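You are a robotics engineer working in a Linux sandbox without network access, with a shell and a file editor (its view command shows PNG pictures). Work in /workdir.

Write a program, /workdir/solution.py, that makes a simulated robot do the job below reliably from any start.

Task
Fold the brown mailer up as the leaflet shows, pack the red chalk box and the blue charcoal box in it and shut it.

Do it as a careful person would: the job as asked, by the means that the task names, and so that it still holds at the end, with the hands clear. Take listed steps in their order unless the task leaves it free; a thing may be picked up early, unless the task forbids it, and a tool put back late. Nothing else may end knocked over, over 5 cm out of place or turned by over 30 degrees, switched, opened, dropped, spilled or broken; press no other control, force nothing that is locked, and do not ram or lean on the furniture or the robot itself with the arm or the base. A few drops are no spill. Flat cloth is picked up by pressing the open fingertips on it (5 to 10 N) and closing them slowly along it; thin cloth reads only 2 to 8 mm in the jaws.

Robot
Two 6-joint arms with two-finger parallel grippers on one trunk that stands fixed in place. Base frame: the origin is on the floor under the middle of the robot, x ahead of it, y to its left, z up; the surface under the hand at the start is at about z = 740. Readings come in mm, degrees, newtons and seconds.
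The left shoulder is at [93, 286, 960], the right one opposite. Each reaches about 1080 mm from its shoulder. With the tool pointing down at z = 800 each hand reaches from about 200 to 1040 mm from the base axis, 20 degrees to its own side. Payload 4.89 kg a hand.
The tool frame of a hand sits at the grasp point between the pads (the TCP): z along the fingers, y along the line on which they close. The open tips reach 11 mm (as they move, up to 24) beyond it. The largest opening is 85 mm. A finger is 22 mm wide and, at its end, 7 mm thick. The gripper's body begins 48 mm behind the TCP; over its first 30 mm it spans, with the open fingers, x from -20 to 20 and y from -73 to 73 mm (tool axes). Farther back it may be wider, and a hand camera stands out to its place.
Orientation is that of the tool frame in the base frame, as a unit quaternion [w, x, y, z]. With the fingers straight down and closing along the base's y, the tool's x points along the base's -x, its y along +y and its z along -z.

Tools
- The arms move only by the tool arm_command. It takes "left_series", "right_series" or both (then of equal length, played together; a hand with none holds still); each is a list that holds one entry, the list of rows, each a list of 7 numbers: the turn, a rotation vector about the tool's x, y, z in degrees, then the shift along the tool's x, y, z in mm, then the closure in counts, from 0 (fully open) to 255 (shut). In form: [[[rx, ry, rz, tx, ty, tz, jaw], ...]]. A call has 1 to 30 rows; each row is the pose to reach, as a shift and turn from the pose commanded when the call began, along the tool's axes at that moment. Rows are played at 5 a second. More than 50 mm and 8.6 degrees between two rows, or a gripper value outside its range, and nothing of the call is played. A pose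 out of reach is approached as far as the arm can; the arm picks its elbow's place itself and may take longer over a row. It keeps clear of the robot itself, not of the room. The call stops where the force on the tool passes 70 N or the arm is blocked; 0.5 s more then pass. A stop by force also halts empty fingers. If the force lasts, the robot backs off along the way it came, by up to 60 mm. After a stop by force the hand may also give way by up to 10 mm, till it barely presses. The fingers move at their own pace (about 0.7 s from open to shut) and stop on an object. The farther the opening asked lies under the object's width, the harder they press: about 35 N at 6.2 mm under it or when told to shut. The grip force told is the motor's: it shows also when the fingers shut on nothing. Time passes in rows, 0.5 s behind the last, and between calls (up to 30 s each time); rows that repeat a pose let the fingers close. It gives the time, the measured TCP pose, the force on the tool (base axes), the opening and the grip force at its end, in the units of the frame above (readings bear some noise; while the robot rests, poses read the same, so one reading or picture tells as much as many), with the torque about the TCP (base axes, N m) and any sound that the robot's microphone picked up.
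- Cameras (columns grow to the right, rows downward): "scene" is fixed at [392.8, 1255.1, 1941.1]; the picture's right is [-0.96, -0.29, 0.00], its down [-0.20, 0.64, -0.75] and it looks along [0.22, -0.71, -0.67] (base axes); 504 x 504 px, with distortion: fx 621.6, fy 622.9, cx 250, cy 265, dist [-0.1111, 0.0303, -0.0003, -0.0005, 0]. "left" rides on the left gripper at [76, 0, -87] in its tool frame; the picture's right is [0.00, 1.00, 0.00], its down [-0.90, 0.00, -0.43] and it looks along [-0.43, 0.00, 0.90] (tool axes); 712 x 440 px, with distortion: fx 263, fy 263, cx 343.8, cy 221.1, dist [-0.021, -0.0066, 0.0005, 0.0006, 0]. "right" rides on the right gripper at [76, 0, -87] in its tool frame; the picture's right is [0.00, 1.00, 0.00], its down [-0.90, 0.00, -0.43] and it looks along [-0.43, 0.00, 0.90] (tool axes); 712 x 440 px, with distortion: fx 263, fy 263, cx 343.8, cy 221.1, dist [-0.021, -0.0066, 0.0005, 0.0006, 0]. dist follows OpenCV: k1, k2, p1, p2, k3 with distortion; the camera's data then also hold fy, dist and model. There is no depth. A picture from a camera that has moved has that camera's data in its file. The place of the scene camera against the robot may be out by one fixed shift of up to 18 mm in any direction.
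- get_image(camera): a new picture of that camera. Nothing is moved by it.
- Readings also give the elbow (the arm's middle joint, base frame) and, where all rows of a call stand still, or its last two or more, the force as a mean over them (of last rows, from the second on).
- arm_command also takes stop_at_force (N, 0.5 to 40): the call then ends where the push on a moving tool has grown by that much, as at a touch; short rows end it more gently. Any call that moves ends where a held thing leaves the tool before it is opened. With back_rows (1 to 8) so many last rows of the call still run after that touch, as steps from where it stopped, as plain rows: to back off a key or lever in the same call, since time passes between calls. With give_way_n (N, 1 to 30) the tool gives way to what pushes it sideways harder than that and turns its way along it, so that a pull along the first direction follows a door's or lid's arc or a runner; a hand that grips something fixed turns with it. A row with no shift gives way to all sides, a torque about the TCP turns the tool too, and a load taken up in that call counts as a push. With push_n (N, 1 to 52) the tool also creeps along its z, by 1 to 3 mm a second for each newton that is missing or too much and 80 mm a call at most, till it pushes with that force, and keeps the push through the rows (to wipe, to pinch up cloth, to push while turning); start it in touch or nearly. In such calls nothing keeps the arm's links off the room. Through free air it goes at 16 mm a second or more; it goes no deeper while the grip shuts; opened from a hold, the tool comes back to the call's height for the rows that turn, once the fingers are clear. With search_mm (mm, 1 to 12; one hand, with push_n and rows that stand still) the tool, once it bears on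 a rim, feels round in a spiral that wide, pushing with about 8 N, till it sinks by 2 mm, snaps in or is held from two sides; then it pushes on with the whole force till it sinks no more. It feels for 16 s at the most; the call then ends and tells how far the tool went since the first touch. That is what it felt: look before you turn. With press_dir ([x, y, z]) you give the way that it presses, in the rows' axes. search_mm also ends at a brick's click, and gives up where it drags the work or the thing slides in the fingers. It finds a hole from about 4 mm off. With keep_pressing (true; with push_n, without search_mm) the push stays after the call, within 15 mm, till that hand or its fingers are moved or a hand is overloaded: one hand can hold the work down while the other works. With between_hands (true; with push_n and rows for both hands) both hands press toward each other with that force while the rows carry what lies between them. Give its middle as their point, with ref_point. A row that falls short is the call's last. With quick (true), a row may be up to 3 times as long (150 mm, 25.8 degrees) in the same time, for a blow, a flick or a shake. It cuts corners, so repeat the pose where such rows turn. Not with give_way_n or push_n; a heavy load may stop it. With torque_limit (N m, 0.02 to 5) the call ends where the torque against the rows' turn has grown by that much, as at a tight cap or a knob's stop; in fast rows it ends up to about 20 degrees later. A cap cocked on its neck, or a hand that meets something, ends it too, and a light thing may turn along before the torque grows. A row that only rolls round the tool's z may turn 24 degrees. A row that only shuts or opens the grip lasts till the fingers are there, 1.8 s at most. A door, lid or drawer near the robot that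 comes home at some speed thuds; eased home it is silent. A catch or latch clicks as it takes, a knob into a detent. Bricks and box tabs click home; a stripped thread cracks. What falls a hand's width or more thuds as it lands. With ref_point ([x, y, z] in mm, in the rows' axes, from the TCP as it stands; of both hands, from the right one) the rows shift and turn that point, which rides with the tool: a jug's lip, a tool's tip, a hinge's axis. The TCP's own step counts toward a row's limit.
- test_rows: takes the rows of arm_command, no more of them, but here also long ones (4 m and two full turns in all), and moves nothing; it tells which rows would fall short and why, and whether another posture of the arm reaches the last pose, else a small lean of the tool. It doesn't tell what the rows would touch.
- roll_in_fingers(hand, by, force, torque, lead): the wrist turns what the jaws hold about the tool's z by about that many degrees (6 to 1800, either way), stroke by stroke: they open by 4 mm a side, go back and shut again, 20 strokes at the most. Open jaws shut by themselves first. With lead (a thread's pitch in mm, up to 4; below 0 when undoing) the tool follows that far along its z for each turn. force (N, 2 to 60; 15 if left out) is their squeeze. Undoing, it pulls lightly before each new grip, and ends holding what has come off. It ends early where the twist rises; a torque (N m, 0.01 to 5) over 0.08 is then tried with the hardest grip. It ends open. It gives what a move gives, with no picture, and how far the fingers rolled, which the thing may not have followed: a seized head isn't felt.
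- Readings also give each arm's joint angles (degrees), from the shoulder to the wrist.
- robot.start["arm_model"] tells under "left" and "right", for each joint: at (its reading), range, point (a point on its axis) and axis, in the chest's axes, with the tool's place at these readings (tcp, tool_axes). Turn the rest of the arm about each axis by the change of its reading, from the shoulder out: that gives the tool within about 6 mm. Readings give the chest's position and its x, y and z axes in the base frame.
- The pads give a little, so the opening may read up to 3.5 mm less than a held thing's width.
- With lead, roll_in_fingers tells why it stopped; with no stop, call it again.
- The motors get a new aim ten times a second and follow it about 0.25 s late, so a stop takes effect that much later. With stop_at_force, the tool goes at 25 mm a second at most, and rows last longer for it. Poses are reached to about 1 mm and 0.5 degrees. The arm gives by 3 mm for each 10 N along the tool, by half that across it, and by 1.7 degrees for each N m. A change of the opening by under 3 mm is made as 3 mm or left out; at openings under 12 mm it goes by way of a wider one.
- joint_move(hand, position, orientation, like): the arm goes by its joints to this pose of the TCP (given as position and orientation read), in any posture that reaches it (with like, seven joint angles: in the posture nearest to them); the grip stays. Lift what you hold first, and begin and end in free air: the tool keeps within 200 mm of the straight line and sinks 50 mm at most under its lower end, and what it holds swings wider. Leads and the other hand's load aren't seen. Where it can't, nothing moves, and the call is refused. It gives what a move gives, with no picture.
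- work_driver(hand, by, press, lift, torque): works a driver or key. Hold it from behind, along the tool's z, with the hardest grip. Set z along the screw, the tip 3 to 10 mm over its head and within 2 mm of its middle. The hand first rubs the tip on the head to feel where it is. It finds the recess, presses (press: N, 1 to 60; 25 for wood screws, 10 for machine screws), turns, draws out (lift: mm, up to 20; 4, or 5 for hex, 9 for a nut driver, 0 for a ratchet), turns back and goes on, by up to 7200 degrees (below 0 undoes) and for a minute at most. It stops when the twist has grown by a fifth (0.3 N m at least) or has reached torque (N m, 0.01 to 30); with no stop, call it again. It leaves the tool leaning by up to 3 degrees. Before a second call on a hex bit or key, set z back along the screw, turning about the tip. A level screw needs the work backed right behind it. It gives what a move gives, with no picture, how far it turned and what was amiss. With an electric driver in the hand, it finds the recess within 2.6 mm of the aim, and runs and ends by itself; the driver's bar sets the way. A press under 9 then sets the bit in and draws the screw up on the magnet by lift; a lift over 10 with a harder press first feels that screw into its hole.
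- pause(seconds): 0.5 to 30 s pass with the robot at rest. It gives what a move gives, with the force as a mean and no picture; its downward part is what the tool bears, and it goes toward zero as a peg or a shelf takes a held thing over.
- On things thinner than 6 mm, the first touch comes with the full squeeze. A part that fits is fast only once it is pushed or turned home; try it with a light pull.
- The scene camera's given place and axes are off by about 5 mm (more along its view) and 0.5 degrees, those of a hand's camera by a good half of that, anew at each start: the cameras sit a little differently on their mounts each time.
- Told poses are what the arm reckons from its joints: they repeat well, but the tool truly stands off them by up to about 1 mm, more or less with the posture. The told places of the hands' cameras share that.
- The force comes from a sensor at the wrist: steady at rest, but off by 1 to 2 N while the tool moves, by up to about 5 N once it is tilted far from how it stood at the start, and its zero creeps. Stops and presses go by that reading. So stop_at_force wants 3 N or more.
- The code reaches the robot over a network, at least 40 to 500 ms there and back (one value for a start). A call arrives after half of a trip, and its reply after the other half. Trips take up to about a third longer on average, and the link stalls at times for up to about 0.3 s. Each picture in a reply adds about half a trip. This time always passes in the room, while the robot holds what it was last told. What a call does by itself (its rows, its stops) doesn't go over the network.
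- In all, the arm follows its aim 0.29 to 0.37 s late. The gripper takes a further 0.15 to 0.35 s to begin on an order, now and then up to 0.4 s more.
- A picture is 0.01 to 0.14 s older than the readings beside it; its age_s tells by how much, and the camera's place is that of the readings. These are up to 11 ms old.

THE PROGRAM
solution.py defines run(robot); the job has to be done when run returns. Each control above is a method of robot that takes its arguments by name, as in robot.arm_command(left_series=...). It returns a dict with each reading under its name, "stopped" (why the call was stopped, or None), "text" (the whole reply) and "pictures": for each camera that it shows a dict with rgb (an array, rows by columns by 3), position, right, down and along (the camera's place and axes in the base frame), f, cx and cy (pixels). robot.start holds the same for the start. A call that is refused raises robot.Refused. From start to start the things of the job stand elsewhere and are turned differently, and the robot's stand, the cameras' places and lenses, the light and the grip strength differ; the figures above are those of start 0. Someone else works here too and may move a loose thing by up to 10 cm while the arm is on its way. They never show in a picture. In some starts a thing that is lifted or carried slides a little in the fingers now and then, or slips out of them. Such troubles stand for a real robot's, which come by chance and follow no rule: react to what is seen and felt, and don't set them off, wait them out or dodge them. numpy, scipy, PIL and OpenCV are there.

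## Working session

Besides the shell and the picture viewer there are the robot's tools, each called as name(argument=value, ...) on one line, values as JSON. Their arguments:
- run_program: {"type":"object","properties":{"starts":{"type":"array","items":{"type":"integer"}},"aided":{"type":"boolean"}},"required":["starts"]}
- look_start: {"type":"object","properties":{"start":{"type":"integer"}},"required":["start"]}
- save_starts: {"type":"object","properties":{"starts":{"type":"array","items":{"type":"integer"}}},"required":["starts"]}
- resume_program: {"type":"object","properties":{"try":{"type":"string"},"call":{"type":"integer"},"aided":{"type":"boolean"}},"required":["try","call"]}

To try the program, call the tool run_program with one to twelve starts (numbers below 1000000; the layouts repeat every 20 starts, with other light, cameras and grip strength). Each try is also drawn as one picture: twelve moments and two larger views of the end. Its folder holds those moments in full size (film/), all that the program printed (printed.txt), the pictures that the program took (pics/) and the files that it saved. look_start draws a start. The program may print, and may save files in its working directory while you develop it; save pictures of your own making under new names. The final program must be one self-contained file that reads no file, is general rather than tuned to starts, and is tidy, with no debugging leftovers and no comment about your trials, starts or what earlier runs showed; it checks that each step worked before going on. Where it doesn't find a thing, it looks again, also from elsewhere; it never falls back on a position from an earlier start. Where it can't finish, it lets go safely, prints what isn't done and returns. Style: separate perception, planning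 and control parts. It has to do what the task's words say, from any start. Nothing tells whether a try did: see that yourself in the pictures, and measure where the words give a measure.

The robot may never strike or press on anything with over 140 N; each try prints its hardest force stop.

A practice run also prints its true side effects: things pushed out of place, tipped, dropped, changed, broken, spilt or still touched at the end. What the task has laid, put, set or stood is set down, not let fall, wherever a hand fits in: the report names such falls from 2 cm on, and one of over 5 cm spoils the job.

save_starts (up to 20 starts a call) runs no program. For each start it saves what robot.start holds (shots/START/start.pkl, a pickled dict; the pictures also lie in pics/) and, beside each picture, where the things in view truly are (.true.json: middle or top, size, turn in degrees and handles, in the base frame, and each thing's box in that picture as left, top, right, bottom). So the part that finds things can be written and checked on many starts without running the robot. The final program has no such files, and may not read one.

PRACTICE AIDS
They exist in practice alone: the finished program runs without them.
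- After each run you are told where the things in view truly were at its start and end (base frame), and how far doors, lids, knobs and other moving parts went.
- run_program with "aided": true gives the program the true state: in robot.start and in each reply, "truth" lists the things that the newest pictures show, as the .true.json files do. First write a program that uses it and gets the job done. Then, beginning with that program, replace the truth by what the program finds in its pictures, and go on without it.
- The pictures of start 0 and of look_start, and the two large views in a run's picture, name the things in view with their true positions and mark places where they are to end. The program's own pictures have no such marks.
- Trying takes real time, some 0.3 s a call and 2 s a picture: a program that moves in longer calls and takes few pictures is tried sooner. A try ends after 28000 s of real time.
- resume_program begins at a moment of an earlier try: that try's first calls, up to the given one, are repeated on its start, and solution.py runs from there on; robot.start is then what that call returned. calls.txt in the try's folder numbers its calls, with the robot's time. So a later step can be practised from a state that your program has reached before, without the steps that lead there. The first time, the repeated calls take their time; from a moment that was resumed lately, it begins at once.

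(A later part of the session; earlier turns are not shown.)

run_program(starts=[27,38,61,65,30,35], aided=false)

```text
start 27: the program ran to its end; ended at 822 s after 311 calls; force stops 0; side effects: none; picture: runs/076_start27/film.png
truly, at the start (base frame, mm): brown mailer middle [748.0, 146.0, 741.0], turned -116.0 degrees; red chalk box middle [721.0, -143.0, 748.0], turned 86.0 degrees; brown mailer inside top [752.0, 144.0, 743.0], turned -116.0 degrees; blue charcoal box middle [767.0, 448.0, 748.0], turned 150.0 degrees; brown mailer right inner wall middle [668.0, -17.0, 741.0], turned to -0.0 degrees (shut 90.0, open 0.0); brown mailer right wall top middle [682.0, 11.0, 741.0], turned to -0.0 degrees (shut 90.0, open 0.0); brown mailer right front ear middle [630.0, 84.0, 741.0], turned to -0.0 degrees (shut 90.0, open 0.0); brown mailer right outer wall middle [696.0, 40.0, 741.0], turned to -0.0 degrees (shut 90.0, open 0.0); brown mailer left front ear middle [725.0, 277.0, 741.0], turned to -0.0 degrees (shut 90.0, open 0.0); brown mailer front wall middle [676.0, 181.0, 741.0], turned to 0.0 degrees (shut 90.0, open 0.0); brown mailer right back ear middle [772.0, 14.0, 741.0], turned to 0.0 degrees (shut 90.0, open 0.0); brown mailer left outer wall middle [800.0, 251.0, 741.0], turned to -0.0 degrees (shut 90.0, open 0.0); brown mailer left wall top middle [814.0, 280.0, 741.0], turned to -0.0 degrees (shut 90.0, open 0.0); brown mailer right lid wing middle [848.0, -13.0, 741.0], turned to 0.0 degrees (shut 90.0, open 0.0); brown mailer left inner wall middle [828.0, 308.0, 741.0], turned to -0.0 degrees (shut 90.0, open 0.0); brown mailer back wall middle [821.0, 110.0, 741.0], turned to -0.0 degrees (shut 90.0, open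 0.0)
truly, at the end (base frame, mm): brown mailer middle [674.0, -1.0, 741.0], turned -90.0 degrees; red chalk box middle [663.0, -14.0, 751.0], turned 90.0 degrees; brown mailer inside top [678.0, -1.0, 743.0], turned -90.0 degrees; blue charcoal box middle [704.0, 2.0, 751.0], turned 90.0 degrees; brown mailer right wall top middle [673.0, -87.0, 799.0], turned to 90.9 degrees (shut 90.0, open 0.0); brown mailer left wall top middle [674.0, 84.0, 800.0], turned to 89.4 degrees (shut 90.0, open 0.0); brown mailer right outer wall middle [673.0, -90.0, 771.0], turned to 89.5 degrees (shut 90.0, open 0.0); brown mailer left outer wall middle [674.0, 87.0, 771.0], turned to 89.5 degrees (shut 90.0, open 0.0); brown mailer right lid wing middle [674.0, -77.0, 776.0], turned to 93.8 degrees (shut 90.0, open 0.0); brown mailer left lid wing middle [675.0, 75.0, 776.0], turned to 91.9 degrees (shut 90.0, open 0.0); brown mailer right inner wall middle [673.0, -83.0, 771.0], turned to 88.4 degrees (shut 90.0, open 0.0); brown mailer left inner wall middle [674.0, 80.0, 771.0], turned to 89.9 degrees (shut 90.0, open 0.0); brown mailer lid middle [674.0, -1.0, 797.0], turned to 91.4 degrees (shut 90.0, open 0.0); brown mailer front wall middle [622.0, -1.0, 770.0], turned to 89.1 degrees (shut 90.0, open 0.0); brown mailer tuck flap middle [625.0, -1.0, 769.0], turned to 88.2 degrees (shut 90.0, open 0.0); brown mailer back wall middle [725.0, -2.0, 771.0], turned to 91.3 degrees (shut 90.0, open 0.0)
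truly, parts that move: brown mailer right inner wall turns from 90 (shut) to 0 (open) degrees: -0 at the start, -0 to 110.7 on the way, 88.4 at the end; brown mailer right wall top turns from 90 (shut) to 0 (open) degrees: -0 at the start, -0 to 95.1 on the way, 90.9 at the end; brown mailer right front ear turns from 90 (shut) to 0 (open) degrees: -0 at the start, -33.3 to 149 on the way, 89.4 at the end; brown mailer right outer wall turns from 90 (shut) to 0 (open) degrees: -0 at the start, -0 to 90.4 on the way, 89.5 at the end; brown mailer left front ear turns from 90 (shut) to 0 (open) degrees: -0 at the start, -33.3 to 143.8 on the way, 89.4 at the end; brown mailer front wall turns from 90 (shut) to 0 (open) degrees: 0 at the start, -0.3 to 148.3 on the way, 89.1 at the end; brown mailer right back ear turns from 90 (shut) to 0 (open) degrees: 0 at the start, -27.9 to 147.7 on the way, 89.5 at the end; brown mailer left outer wall turns from 90 (shut) to 0 (open) degrees: -0 at the start, -0 to 90.4 on the way, 89.5 at the end
The mailer is folded, packed and shut.

start 38: the program ran to its end; ended at 814 s after 332 calls; force stops 0; side effects: none; picture: runs/076_start38/film.png
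truly, at the start (base frame, mm): brown mailer middle [748.0, 42.0, 741.0], turned -118.0 degrees; red chalk box middle [719.0, -236.0, 748.0], turned 135.0 degrees; brown mailer inside top [752.0, 40.0, 743.0], turned -118.0 degrees; blue charcoal box middle [838.0, 366.0, 748.0], turned -156.0 degrees; brown mailer right inner wall middle [663.0, -119.0, 741.0], turned to -0.0 degrees (shut 90.0, open 0.0); brown mailer left front ear middle [729.0, 174.0, 741.0], turned to -0.0 degrees (shut 90.0, open 0.0); brown mailer right wall top middle [678.0, -91.0, 741.0], turned to -0.0 degrees (shut 90.0, open 0.0); brown mailer left inner wall middle [833.0, 202.0, 741.0], turned to -0.0 degrees (shut 90.0, open 0.0); brown mailer right back ear middle [768.0, -90.0, 741.0], turned to 0.0 degrees (shut 90.0, open 0.0); brown mailer left wall top middle [819.0, 174.0, 741.0], turned to -0.0 degrees (shut 90.0, open 0.0); brown mailer right outer wall middle [693.0, -62.0, 741.0], turned to -0.0 degrees (shut 90.0, open 0.0); brown mailer right lid wing middle [843.0, -120.0, 741.0], turned to 0.0 degrees (shut 90.0, open 0.0); brown mailer left outer wall middle [803.0, 145.0, 741.0], turned to -0.0 degrees (shut 90.0, open 0.0); brown mailer front wall middle [677.0, 79.0, 741.0], turned to 0.0 degrees (shut 90.0, open 0.0); brown mailer right front ear middle [628.0, -16.0, 741.0], turned to -0.0 degrees (shut 90.0, open 0.0); folded yellow t-shirt middle [980.0, -400.0, 777.0], turned -89.0 degrees
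truly, at the end (base frame, mm): brown mailer middle [674.0, -1.0, 741.0], turned -90.0 degrees; red chalk box middle [664.0, -12.0, 751.0], turned 90.0 degrees; brown mailer inside top [678.0, -1.0, 743.0], turned -90.0 degrees; blue charcoal box middle [706.0, 1.0, 751.0], turned 90.0 degrees; brown mailer right wall top middle [674.0, -86.0, 799.0], turned to 91.7 degrees (shut 90.0, open 0.0); brown mailer left wall top middle [674.0, 84.0, 800.0], turned to 89.3 degrees (shut 90.0, open 0.0); brown mailer right outer wall middle [674.0, -89.0, 771.0], turned to 89.5 degrees (shut 90.0, open 0.0); brown mailer left outer wall middle [674.0, 88.0, 771.0], turned to 89.5 degrees (shut 90.0, open 0.0); brown mailer right lid wing middle [675.0, -78.0, 776.0], turned to 89.5 degrees (shut 90.0, open 0.0); brown mailer left lid wing middle [675.0, 76.0, 776.0], turned to 90.1 degrees (shut 90.0, open 0.0); brown mailer left inner wall middle [674.0, 81.0, 771.0], turned to 90.0 degrees (shut 90.0, open 0.0); brown mailer right inner wall middle [674.0, -82.0, 771.0], turned to 87.6 degrees (shut 90.0, open 0.0); brown mailer lid middle [674.0, -1.0, 797.0], turned to 91.4 degrees (shut 90.0, open 0.0); brown mailer front wall middle [622.0, -1.0, 770.0], turned to 89.1 degrees (shut 90.0, open 0.0); brown mailer tuck flap middle [625.0, -1.0, 769.0], turned to 88.2 degrees (shut 90.0, open 0.0); brown mailer back wall middle [725.0, -1.0, 771.0], turned to 91.3 degrees (shut 90.0, open 0.0)
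truly, parts that move: brown mailer right inner wall turns from 90 (shut) to 0 (open) degrees: -0 at the start, -0 to 104.1 on the way, 87.6 at the end; brown mailer left front ear turns from 90 (shut) to 0 (open) degrees: -0 at the start, -27.9 to 148.4 on the way, 89.4 at the end; brown mailer right wall top turns from 90 (shut) to 0 (open) degrees: -0 at the start, -0 to 95 on the way, 91.7 at the end; brown mailer left inner wall turns from 90 (shut) to 0 (open) degrees: -0 at the start, -0 to 109.9 on the way, 90 at the end; brown mailer right back ear turns from 90 (shut) to 0 (open) degrees: 0 at the start, -26.6 to 148.9 on the way, 89.5 at the end; brown mailer left wall top turns from 90 (shut) to 0 (open) degrees: -0 at the start, -0 to 99.4 on the way, 89.3 at the end; brown mailer right outer wall turns from 90 (shut) to 0 (open) degrees: -0 at the start, -0 to 91.6 on the way, 89.5 at the end; brown mailer right lid wing turns from 90 (shut) to 0 (open) degrees: 0 at the start, 0 to 155.6 on the way, 89.5 at the end
The mailer is folded, packed and shut.

start 61: the program ran to its end; ended at 890 s after 313 calls; force stops 0; side effects: none; picture: runs/076_start61/film.png
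truly, at the start (base frame, mm): brown mailer middle [764.0, -29.0, 741.0], turned 2.0 degrees; red chalk box middle [774.0, -286.0, 748.0], turned -113.0 degrees; brown mailer inside top [764.0, -25.0, 743.0], turned 2.0 degrees; blue charcoal box middle [804.0, 297.0, 748.0], turned 180.0 degrees; brown mailer left front ear middle [659.0, -112.0, 741.0], turned to -0.0 degrees (shut 90.0, open 0.0); brown mailer left lid wing middle [661.0, 127.0, 741.0], turned to 0.0 degrees (shut 90.0, open 0.0); brown mailer front wall middle [767.0, -109.0, 741.0], turned to 0.0 degrees (shut 90.0, open 0.0); brown mailer left inner wall middle [583.0, -35.0, 741.0], turned to -0.0 degrees (shut 90.0, open 0.0); brown mailer left wall top middle [614.0, -34.0, 741.0], turned to -0.0 degrees (shut 90.0, open 0.0); brown mailer left back ear middle [654.0, 46.0, 741.0], turned to 0.0 degrees (shut 90.0, open 0.0); brown mailer left outer wall middle [647.0, -33.0, 741.0], turned to -0.0 degrees (shut 90.0, open 0.0); brown mailer tuck flap middle [757.0, 205.0, 741.0], turned to -0.0 degrees (shut 90.0, open 0.0); brown mailer lid middle [759.0, 130.0, 741.0], turned to -0.0 degrees (shut 90.0, open 0.0); brown mailer back wall middle [762.0, 51.0, 741.0], turned to -0.0 degrees (shut 90.0, open 0.0); brown mailer right front ear middle [874.0, -105.0, 741.0], turned to -0.0 degrees (shut 90.0, open 0.0); brown mailer right lid wing middle [857.0, 133.0, 741.0], turned to 0.0 degrees (shut 90.0, open 0.0)
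truly, at the end (base frame, mm): brown mailer middle [674.0, -2.0, 741.0], turned -90.0 degrees; red chalk box middle [663.0, -15.0, 751.0], turned -91.0 degrees; brown mailer inside top [678.0, -2.0, 743.0], turned -90.0 degrees; blue charcoal box middle [706.0, 0.0, 751.0], turned 90.0 degrees; brown mailer right wall top middle [674.0, -87.0, 799.0], turned to 92.0 degrees (shut 90.0, open 0.0); brown mailer left wall top middle [674.0, 84.0, 800.0], turned to 89.7 degrees (shut 90.0, open 0.0); brown mailer right outer wall middle [674.0, -90.0, 771.0], turned to 89.5 degrees (shut 90.0, open 0.0); brown mailer left outer wall middle [674.0, 87.0, 771.0], turned to 89.5 degrees (shut 90.0, open 0.0); brown mailer right lid wing middle [675.0, -76.0, 776.0], turned to 95.8 degrees (shut 90.0, open 0.0); brown mailer right inner wall middle [674.0, -83.0, 771.0], turned to 87.3 degrees (shut 90.0, open 0.0); brown mailer left lid wing middle [675.0, 74.0, 776.0], turned to 93.3 degrees (shut 90.0, open 0.0); brown mailer left inner wall middle [674.0, 80.0, 771.0], turned to 89.6 degrees (shut 90.0, open 0.0); brown mailer lid middle [674.0, -2.0, 797.0], turned to 91.4 degrees (shut 90.0, open 0.0); brown mailer front wall middle [622.0, -2.0, 770.0], turned to 89.1 degrees (shut 90.0, open 0.0); brown mailer tuck flap middle [625.0, -2.0, 769.0], turned to 88.2 degrees (shut 90.0, open 0.0); brown mailer back wall middle [725.0, -2.0, 771.0], turned to 91.3 degrees (shut 90.0, open 0.0)
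truly, parts that move: brown mailer left front ear turns from 90 (shut) to 0 (open) degrees: -0 at the start, -27.9 to 146.3 on the way, 89.4 at the end; brown mailer left lid wing turns from 90 (shut) to 0 (open) degrees: 0 at the start, 0 to 161 on the way, 93.3 at the end; brown mailer front wall turns from 90 (shut) to 0 (open) degrees: 0 at the start, -0.3 to 147 on the way, 89.1 at the end; brown mailer left inner wall turns from 90 (shut) to 0 (open) degrees: -0 at the start, -0 to 109.9 on the way, 89.6 at the end; brown mailer left wall top turns from 90 (shut) to 0 (open) degrees: -0 at the start, -0 to 99.4 on the way, 89.7 at the end; brown mailer left back ear turns from 90 (shut) to 0 (open) degrees: 0 at the start, -24.4 to 145 on the way, 89.4 at the end; brown mailer left outer wall turns from 90 (shut) to 0 (open) degrees: -0 at the start, -0.1 to 90.4 on the way, 89.5 at the end; brown mailer tuck flap turns from 90 (shut) to 0 (open) degrees: -0 at the start, -0 to 120 on the way, 88.2 at the end
The mailer is folded, packed and shut.

start 65: the program ran to its end; ended at 896 s after 351 calls; force stops 0; side effects: none; picture: runs/076_start65/film.png
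truly, at the start (base frame, mm): brown mailer middle [748.0, 190.0, 741.0], turned -126.0 degrees; red chalk box middle [852.0, -102.0, 748.0], turned -128.0 degrees; brown mailer inside top [752.0, 188.0, 743.0], turned -126.0 degrees; blue charcoal box middle [719.0, 442.0, 748.0], turned 44.0 degrees; brown mailer left front ear middle [746.0, 324.0, 741.0], turned to -0.0 degrees (shut 90.0, open 0.0); brown mailer front wall middle [683.0, 237.0, 741.0], turned to 0.0 degrees (shut 90.0, open 0.0); brown mailer left outer wall middle [817.0, 286.0, 741.0], turned to -0.0 degrees (shut 90.0, open 0.0); brown mailer right inner wall middle [643.0, 43.0, 741.0], turned to -0.0 degrees (shut 90.0, open 0.0); brown mailer right front ear middle [621.0, 149.0, 741.0], turned to -0.0 degrees (shut 90.0, open 0.0); brown mailer left wall top middle [835.0, 312.0, 741.0], turned to -0.0 degrees (shut 90.0, open 0.0); brown mailer left inner wall middle [854.0, 338.0, 741.0], turned to -0.0 degrees (shut 90.0, open 0.0); brown mailer right wall top middle [661.0, 68.0, 741.0], turned to -0.0 degrees (shut 90.0, open 0.0); brown mailer right outer wall middle [680.0, 95.0, 741.0], turned to -0.0 degrees (shut 90.0, open 0.0); brown mailer right back ear middle [750.0, 57.0, 741.0], turned to 0.0 degrees (shut 90.0, open 0.0); brown mailer left back ear middle [875.0, 232.0, 741.0], turned to 0.0 degrees (shut 90.0, open 0.0); brown mailer back wall middle [814.0, 144.0, 741.0], turned to -0.0 degrees (shut 90.0, open 0.0)
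truly, at the end (base frame, mm): brown mailer middle [673.0, -1.0, 741.0], turned -90.0 degrees; red chalk box middle [664.0, -12.0, 751.0], turned -91.0 degrees; brown mailer inside top [677.0, -1.0, 743.0], turned -90.0 degrees; blue charcoal box middle [705.0, 8.0, 751.0], turned -90.0 degrees; brown mailer right wall top middle [673.0, -86.0, 799.0], turned to 91.4 degrees (shut 90.0, open 0.0); brown mailer left wall top middle [673.0, 85.0, 800.0], turned to 89.1 degrees (shut 90.0, open 0.0); brown mailer right outer wall middle [673.0, -89.0, 771.0], turned to 89.5 degrees (shut 90.0, open 0.0); brown mailer left outer wall middle [673.0, 88.0, 771.0], turned to 89.5 degrees (shut 90.0, open 0.0); brown mailer right lid wing middle [674.0, -78.0, 776.0], turned to 89.6 degrees (shut 90.0, open 0.0); brown mailer right inner wall middle [673.0, -82.0, 771.0], turned to 87.9 degrees (shut 90.0, open 0.0); brown mailer left lid wing middle [674.0, 77.0, 776.0], turned to 88.9 degrees (shut 90.0, open 0.0); brown mailer left inner wall middle [673.0, 81.0, 771.0], turned to 90.2 degrees (shut 90.0, open 0.0); brown mailer lid middle [674.0, -1.0, 797.0], turned to 91.4 degrees (shut 90.0, open 0.0); brown mailer front wall middle [621.0, -1.0, 770.0], turned to 89.1 degrees (shut 90.0, open 0.0); brown mailer tuck flap middle [624.0, -1.0, 769.0], turned to 88.2 degrees (shut 90.0, open 0.0); brown mailer back wall middle [724.0, -1.0, 771.0], turned to 91.3 degrees (shut 90.0, open 0.0)
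truly, parts that move: brown mailer left front ear turns from 90 (shut) to 0 (open) degrees: -0 at the start, -27.7 to 144.1 on the way, 89.4 at the end; brown mailer front wall turns from 90 (shut) to 0 (open) degrees: 0 at the start, -0.4 to 146.4 on the way, 89.1 at the end; brown mailer left outer wall turns from 90 (shut) to 0 (open) degrees: -0 at the start, -0 to 90.4 on the way, 89.5 at the end; brown mailer right inner wall turns from 90 (shut) to 0 (open) degrees: -0 at the start, -0 to 109.4 on the way, 87.9 at the end; brown mailer right front ear turns from 90 (shut) to 0 (open) degrees: -0 at the start, -27.7 to 149.2 on the way, 89.4 at the end; brown mailer left wall top turns from 90 (shut) to 0 (open) degrees: -0 at the start, -0 to 99.4 on the way, 89.1 at the end; brown mailer left inner wall turns from 90 (shut) to 0 (open) degrees: -0 at the start, -0 to 108.3 on the way, 90.2 at the end; brown mailer right wall top turns from 90 (shut) to 0 (open) degrees: -0 at the start, -0 to 95 on the way, 91.4 at the end
The mailer is folded, packed and shut.

start 30: the program ran to its end; ended at 883 s after 323 calls; force stops 0; side effects: none; picture: runs/076_start30/film.png
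truly, at the start (base frame, mm): brown mailer middle [791.0, -45.0, 741.0], turned -57.0 degrees; red chalk box middle [720.0, -368.0, 748.0], turned 71.0 degrees; brown mailer inside top [794.0, -43.0, 743.0], turned -57.0 degrees; blue charcoal box middle [765.0, 327.0, 748.0], turned -107.0 degrees; brown mailer left inner wall middle [691.0, 106.0, 741.0], turned to -0.0 degrees (shut 90.0, open 0.0); brown mailer left wall top middle [709.0, 80.0, 741.0], turned to -0.0 degrees (shut 90.0, open 0.0); brown mailer left outer wall middle [726.0, 53.0, 741.0], turned to -0.0 degrees (shut 90.0, open 0.0); brown mailer left back ear middle [798.0, 88.0, 741.0], turned to 0.0 degrees (shut 90.0, open 0.0); brown mailer right front ear middle [783.0, -178.0, 741.0], turned to -0.0 degrees (shut 90.0, open 0.0); brown mailer left front ear middle [666.0, 1.0, 741.0], turned to -0.0 degrees (shut 90.0, open 0.0); brown mailer left lid wing middle [871.0, 124.0, 741.0], turned to 0.0 degrees (shut 90.0, open 0.0); brown mailer right inner wall middle [890.0, -197.0, 741.0], turned to -0.0 degrees (shut 90.0, open 0.0); brown mailer front wall middle [724.0, -89.0, 741.0], turned to 0.0 degrees (shut 90.0, open 0.0); brown mailer right wall top middle [873.0, -171.0, 741.0], turned to -0.0 degrees (shut 90.0, open 0.0); brown mailer right outer wall middle [855.0, -144.0, 741.0], turned to -0.0 degrees (shut 90.0, open 0.0); brown mailer back wall middle [858.0, -1.0, 741.0], turned to -0.0 degrees (shut 90.0, open 0.0)
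truly, at the end (base frame, mm): brown mailer middle [674.0, -1.0, 741.0], turned -90.0 degrees; red chalk box middle [663.0, -8.0, 751.0], turned 90.0 degrees; brown mailer inside top [678.0, -1.0, 743.0], turned -90.0 degrees; blue charcoal box middle [706.0, 6.0, 751.0], turned -90.0 degrees; brown mailer right wall top middle [673.0, -86.0, 799.0], turned to 90.7 degrees (shut 90.0, open 0.0); brown mailer left wall top middle [674.0, 85.0, 800.0], turned to 88.7 degrees (shut 90.0, open 0.0); brown mailer right outer wall middle [673.0, -89.0, 771.0], turned to 89.5 degrees (shut 90.0, open 0.0); brown mailer left outer wall middle [674.0, 88.0, 771.0], turned to 89.5 degrees (shut 90.0, open 0.0); brown mailer right lid wing middle [674.0, -76.0, 776.0], turned to 94.1 degrees (shut 90.0, open 0.0); brown mailer right inner wall middle [673.0, -82.0, 771.0], turned to 88.6 degrees (shut 90.0, open 0.0); brown mailer left lid wing middle [675.0, 75.0, 776.0], turned to 93.3 degrees (shut 90.0, open 0.0); brown mailer left inner wall middle [674.0, 81.0, 771.0], turned to 90.6 degrees (shut 90.0, open 0.0); brown mailer lid middle [674.0, -1.0, 797.0], turned to 91.4 degrees (shut 90.0, open 0.0); brown mailer front wall middle [622.0, 0.0, 770.0], turned to 89.1 degrees (shut 90.0, open 0.0); brown mailer tuck flap middle [625.0, 0.0, 769.0], turned to 88.2 degrees (shut 90.0, open 0.0); brown mailer back wall middle [725.0, -1.0, 771.0], turned to 91.3 degrees (shut 90.0, open 0.0)
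truly, parts that move: brown mailer left inner wall turns from 90 (shut) to 0 (open) degrees: -0 at the start, -0 to 109.7 on the way, 90.6 at the end; brown mailer left wall top turns from 90 (shut) to 0 (open) degrees: -0 at the start, -0 to 99.4 on the way, 88.7 at the end; brown mailer left outer wall turns from 90 (shut) to 0 (open) degrees: -0 at the start, -0 to 90.4 on the way, 89.5 at the end; brown mailer left back ear turns from 90 (shut) to 0 (open) degrees: 0 at the start, -23.9 to 144.5 on the way, 89.4 at the end; brown mailer right front ear turns from 90 (shut) to 0 (open) degrees: -0 at the start, -27.5 to 150.6 on the way, 89.4 at the end; brown mailer left front ear turns from 90 (shut) to 0 (open) degrees: -0 at the start, -27.5 to 144.5 on the way, 89.4 at the end; brown mailer left lid wing turns from 90 (shut) to 0 (open) degrees: 0 at the start, 0 to 162.1 on the way, 93.3 at the end; brown mailer right inner wall turns from 90 (shut) to 0 (open) degrees: -0 at the start, -0 to 110.9 on the way, 88.6 at the end
The mailer is folded, packed and shut.

start 35: the program ran to its end; ended at 882 s after 330 calls; force stops 0; side effects: none; picture: runs/076_start35/film.png
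truly, at the start (base frame, mm): brown mailer middle [768.0, 72.0, 741.0], turned -118.0 degrees; red chalk box middle [845.0, -263.0, 748.0], turned 39.0 degrees; brown mailer inside top [771.0, 70.0, 743.0], turned -118.0 degrees; blue charcoal box middle [788.0, 359.0, 748.0], turned 64.0 degrees; brown mailer right inner wall middle [681.0, -88.0, 741.0], turned to -0.0 degrees (shut 90.0, open 0.0); brown mailer right wall top middle [696.0, -60.0, 741.0], turned to -0.0 degrees (shut 90.0, open 0.0); brown mailer right outer wall middle [712.0, -32.0, 741.0], turned to -0.0 degrees (shut 90.0, open 0.0); brown mailer right back ear middle [786.0, -61.0, 741.0], turned to 0.0 degrees (shut 90.0, open 0.0); brown mailer right front ear middle [647.0, 15.0, 741.0], turned to -0.0 degrees (shut 90.0, open 0.0); brown mailer right lid wing middle [862.0, -91.0, 741.0], turned to 0.0 degrees (shut 90.0, open 0.0); brown mailer left front ear middle [750.0, 204.0, 741.0], turned to -0.0 degrees (shut 90.0, open 0.0); brown mailer back wall middle [839.0, 33.0, 741.0], turned to -0.0 degrees (shut 90.0, open 0.0); brown mailer front wall middle [697.0, 110.0, 741.0], turned to 0.0 degrees (shut 90.0, open 0.0); brown mailer lid middle [908.0, -4.0, 741.0], turned to -0.0 degrees (shut 90.0, open 0.0); brown mailer left wall top middle [839.0, 203.0, 741.0], turned to -0.0 degrees (shut 90.0, open 0.0); brown mailer left inner wall middle [854.0, 231.0, 741.0], turned to -0.0 degrees (shut 90.0, open 0.0)
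truly, at the end (base frame, mm): brown mailer middle [674.0, 0.0, 741.0], turned -90.0 degrees; red chalk box middle [662.0, -12.0, 751.0], turned 90.0 degrees; brown mailer inside top [678.0, 0.0, 743.0], turned -90.0 degrees; blue charcoal box middle [706.0, 1.0, 751.0], turned 90.0 degrees; brown mailer right wall top middle [673.0, -85.0, 799.0], turned to 90.9 degrees (shut 90.0, open 0.0); brown mailer left wall top middle [674.0, 85.0, 799.0], turned to 91.6 degrees (shut 90.0, open 0.0); brown mailer right outer wall middle [673.0, -88.0, 771.0], turned to 89.5 degrees (shut 90.0, open 0.0); brown mailer left outer wall middle [674.0, 89.0, 771.0], turned to 89.5 degrees (shut 90.0, open 0.0); brown mailer left lid wing middle [675.0, 76.0, 776.0], turned to 92.0 degrees (shut 90.0, open 0.0); brown mailer right lid wing middle [675.0, -76.0, 776.0], turned to 93.5 degrees (shut 90.0, open 0.0); brown mailer right inner wall middle [673.0, -81.0, 771.0], turned to 88.4 degrees (shut 90.0, open 0.0); brown mailer left inner wall middle [674.0, 82.0, 771.0], turned to 87.7 degrees (shut 90.0, open 0.0); brown mailer lid middle [674.0, 0.0, 797.0], turned to 91.4 degrees (shut 90.0, open 0.0); brown mailer front wall middle [622.0, 0.0, 770.0], turned to 89.2 degrees (shut 90.0, open 0.0); brown mailer tuck flap middle [625.0, 0.0, 769.0], turned to 88.1 degrees (shut 90.0, open 0.0); brown mailer back wall middle [725.0, 0.0, 771.0], turned to 91.2 degrees (shut 90.0, open 0.0)
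truly, parts that move: brown mailer right inner wall turns from 90 (shut) to 0 (open) degrees: -0 at the start, -0 to 109.9 on the way, 88.4 at the end; brown mailer right wall top turns from 90 (shut) to 0 (open) degrees: -0 at the start, -0 to 94.9 on the way, 90.9 at the end; brown mailer right outer wall turns from 90 (shut) to 0 (open) degrees: -0 at the start, -0 to 90.4 on the way, 89.5 at the end; brown mailer right back ear turns from 90 (shut) to 0 (open) degrees: 0 at the start, -24.1 to 144.5 on the way, 89.5 at the end; brown mailer right front ear turns from 90 (shut) to 0 (open) degrees: -0 at the start, -27.9 to 146.5 on the way, 89.4 at the end; brown mailer right lid wing turns from 90 (shut) to 0 (open) degrees: 0 at the start, 0 to 161.9 on the way, 93.5 at the end; brown mailer left front ear turns from 90 (shut) to 0 (open) degrees: -0 at the start, -27.9 to 149.5 on the way, 89.4 at the end; brown mailer back wall turns from 90 (shut) to 0 (open) degrees: -0 at the start, -0.2 to 145.1 on the way, 91.2 at the end
The mailer is folded, packed and shut.
```

```bash
cd /workdir && cmp solution.py mailer.py && cmp solution.py tmp/solution_076.py && echo same; ls runs | tail -7; python - <<'E'
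from PIL import Image
ims=[Image.open(f'/workdir/runs/076_start{s}/film.png') for s in (27,38,61,65,30,35)]
W,H=ims[0].size
out=Image.new('RGB',(1280,600))
for i,im in enumerate(ims):
    out.paste(im.crop((0,600,W,H)).resize((640,200)),((i%2)*640,(i//2)*200))
out.save('/workdir/tmp/m.png')
E
```

```text
same
075_start47
076_start27
076_start30
076_start35
076_start38
076_start61
076_start65
```

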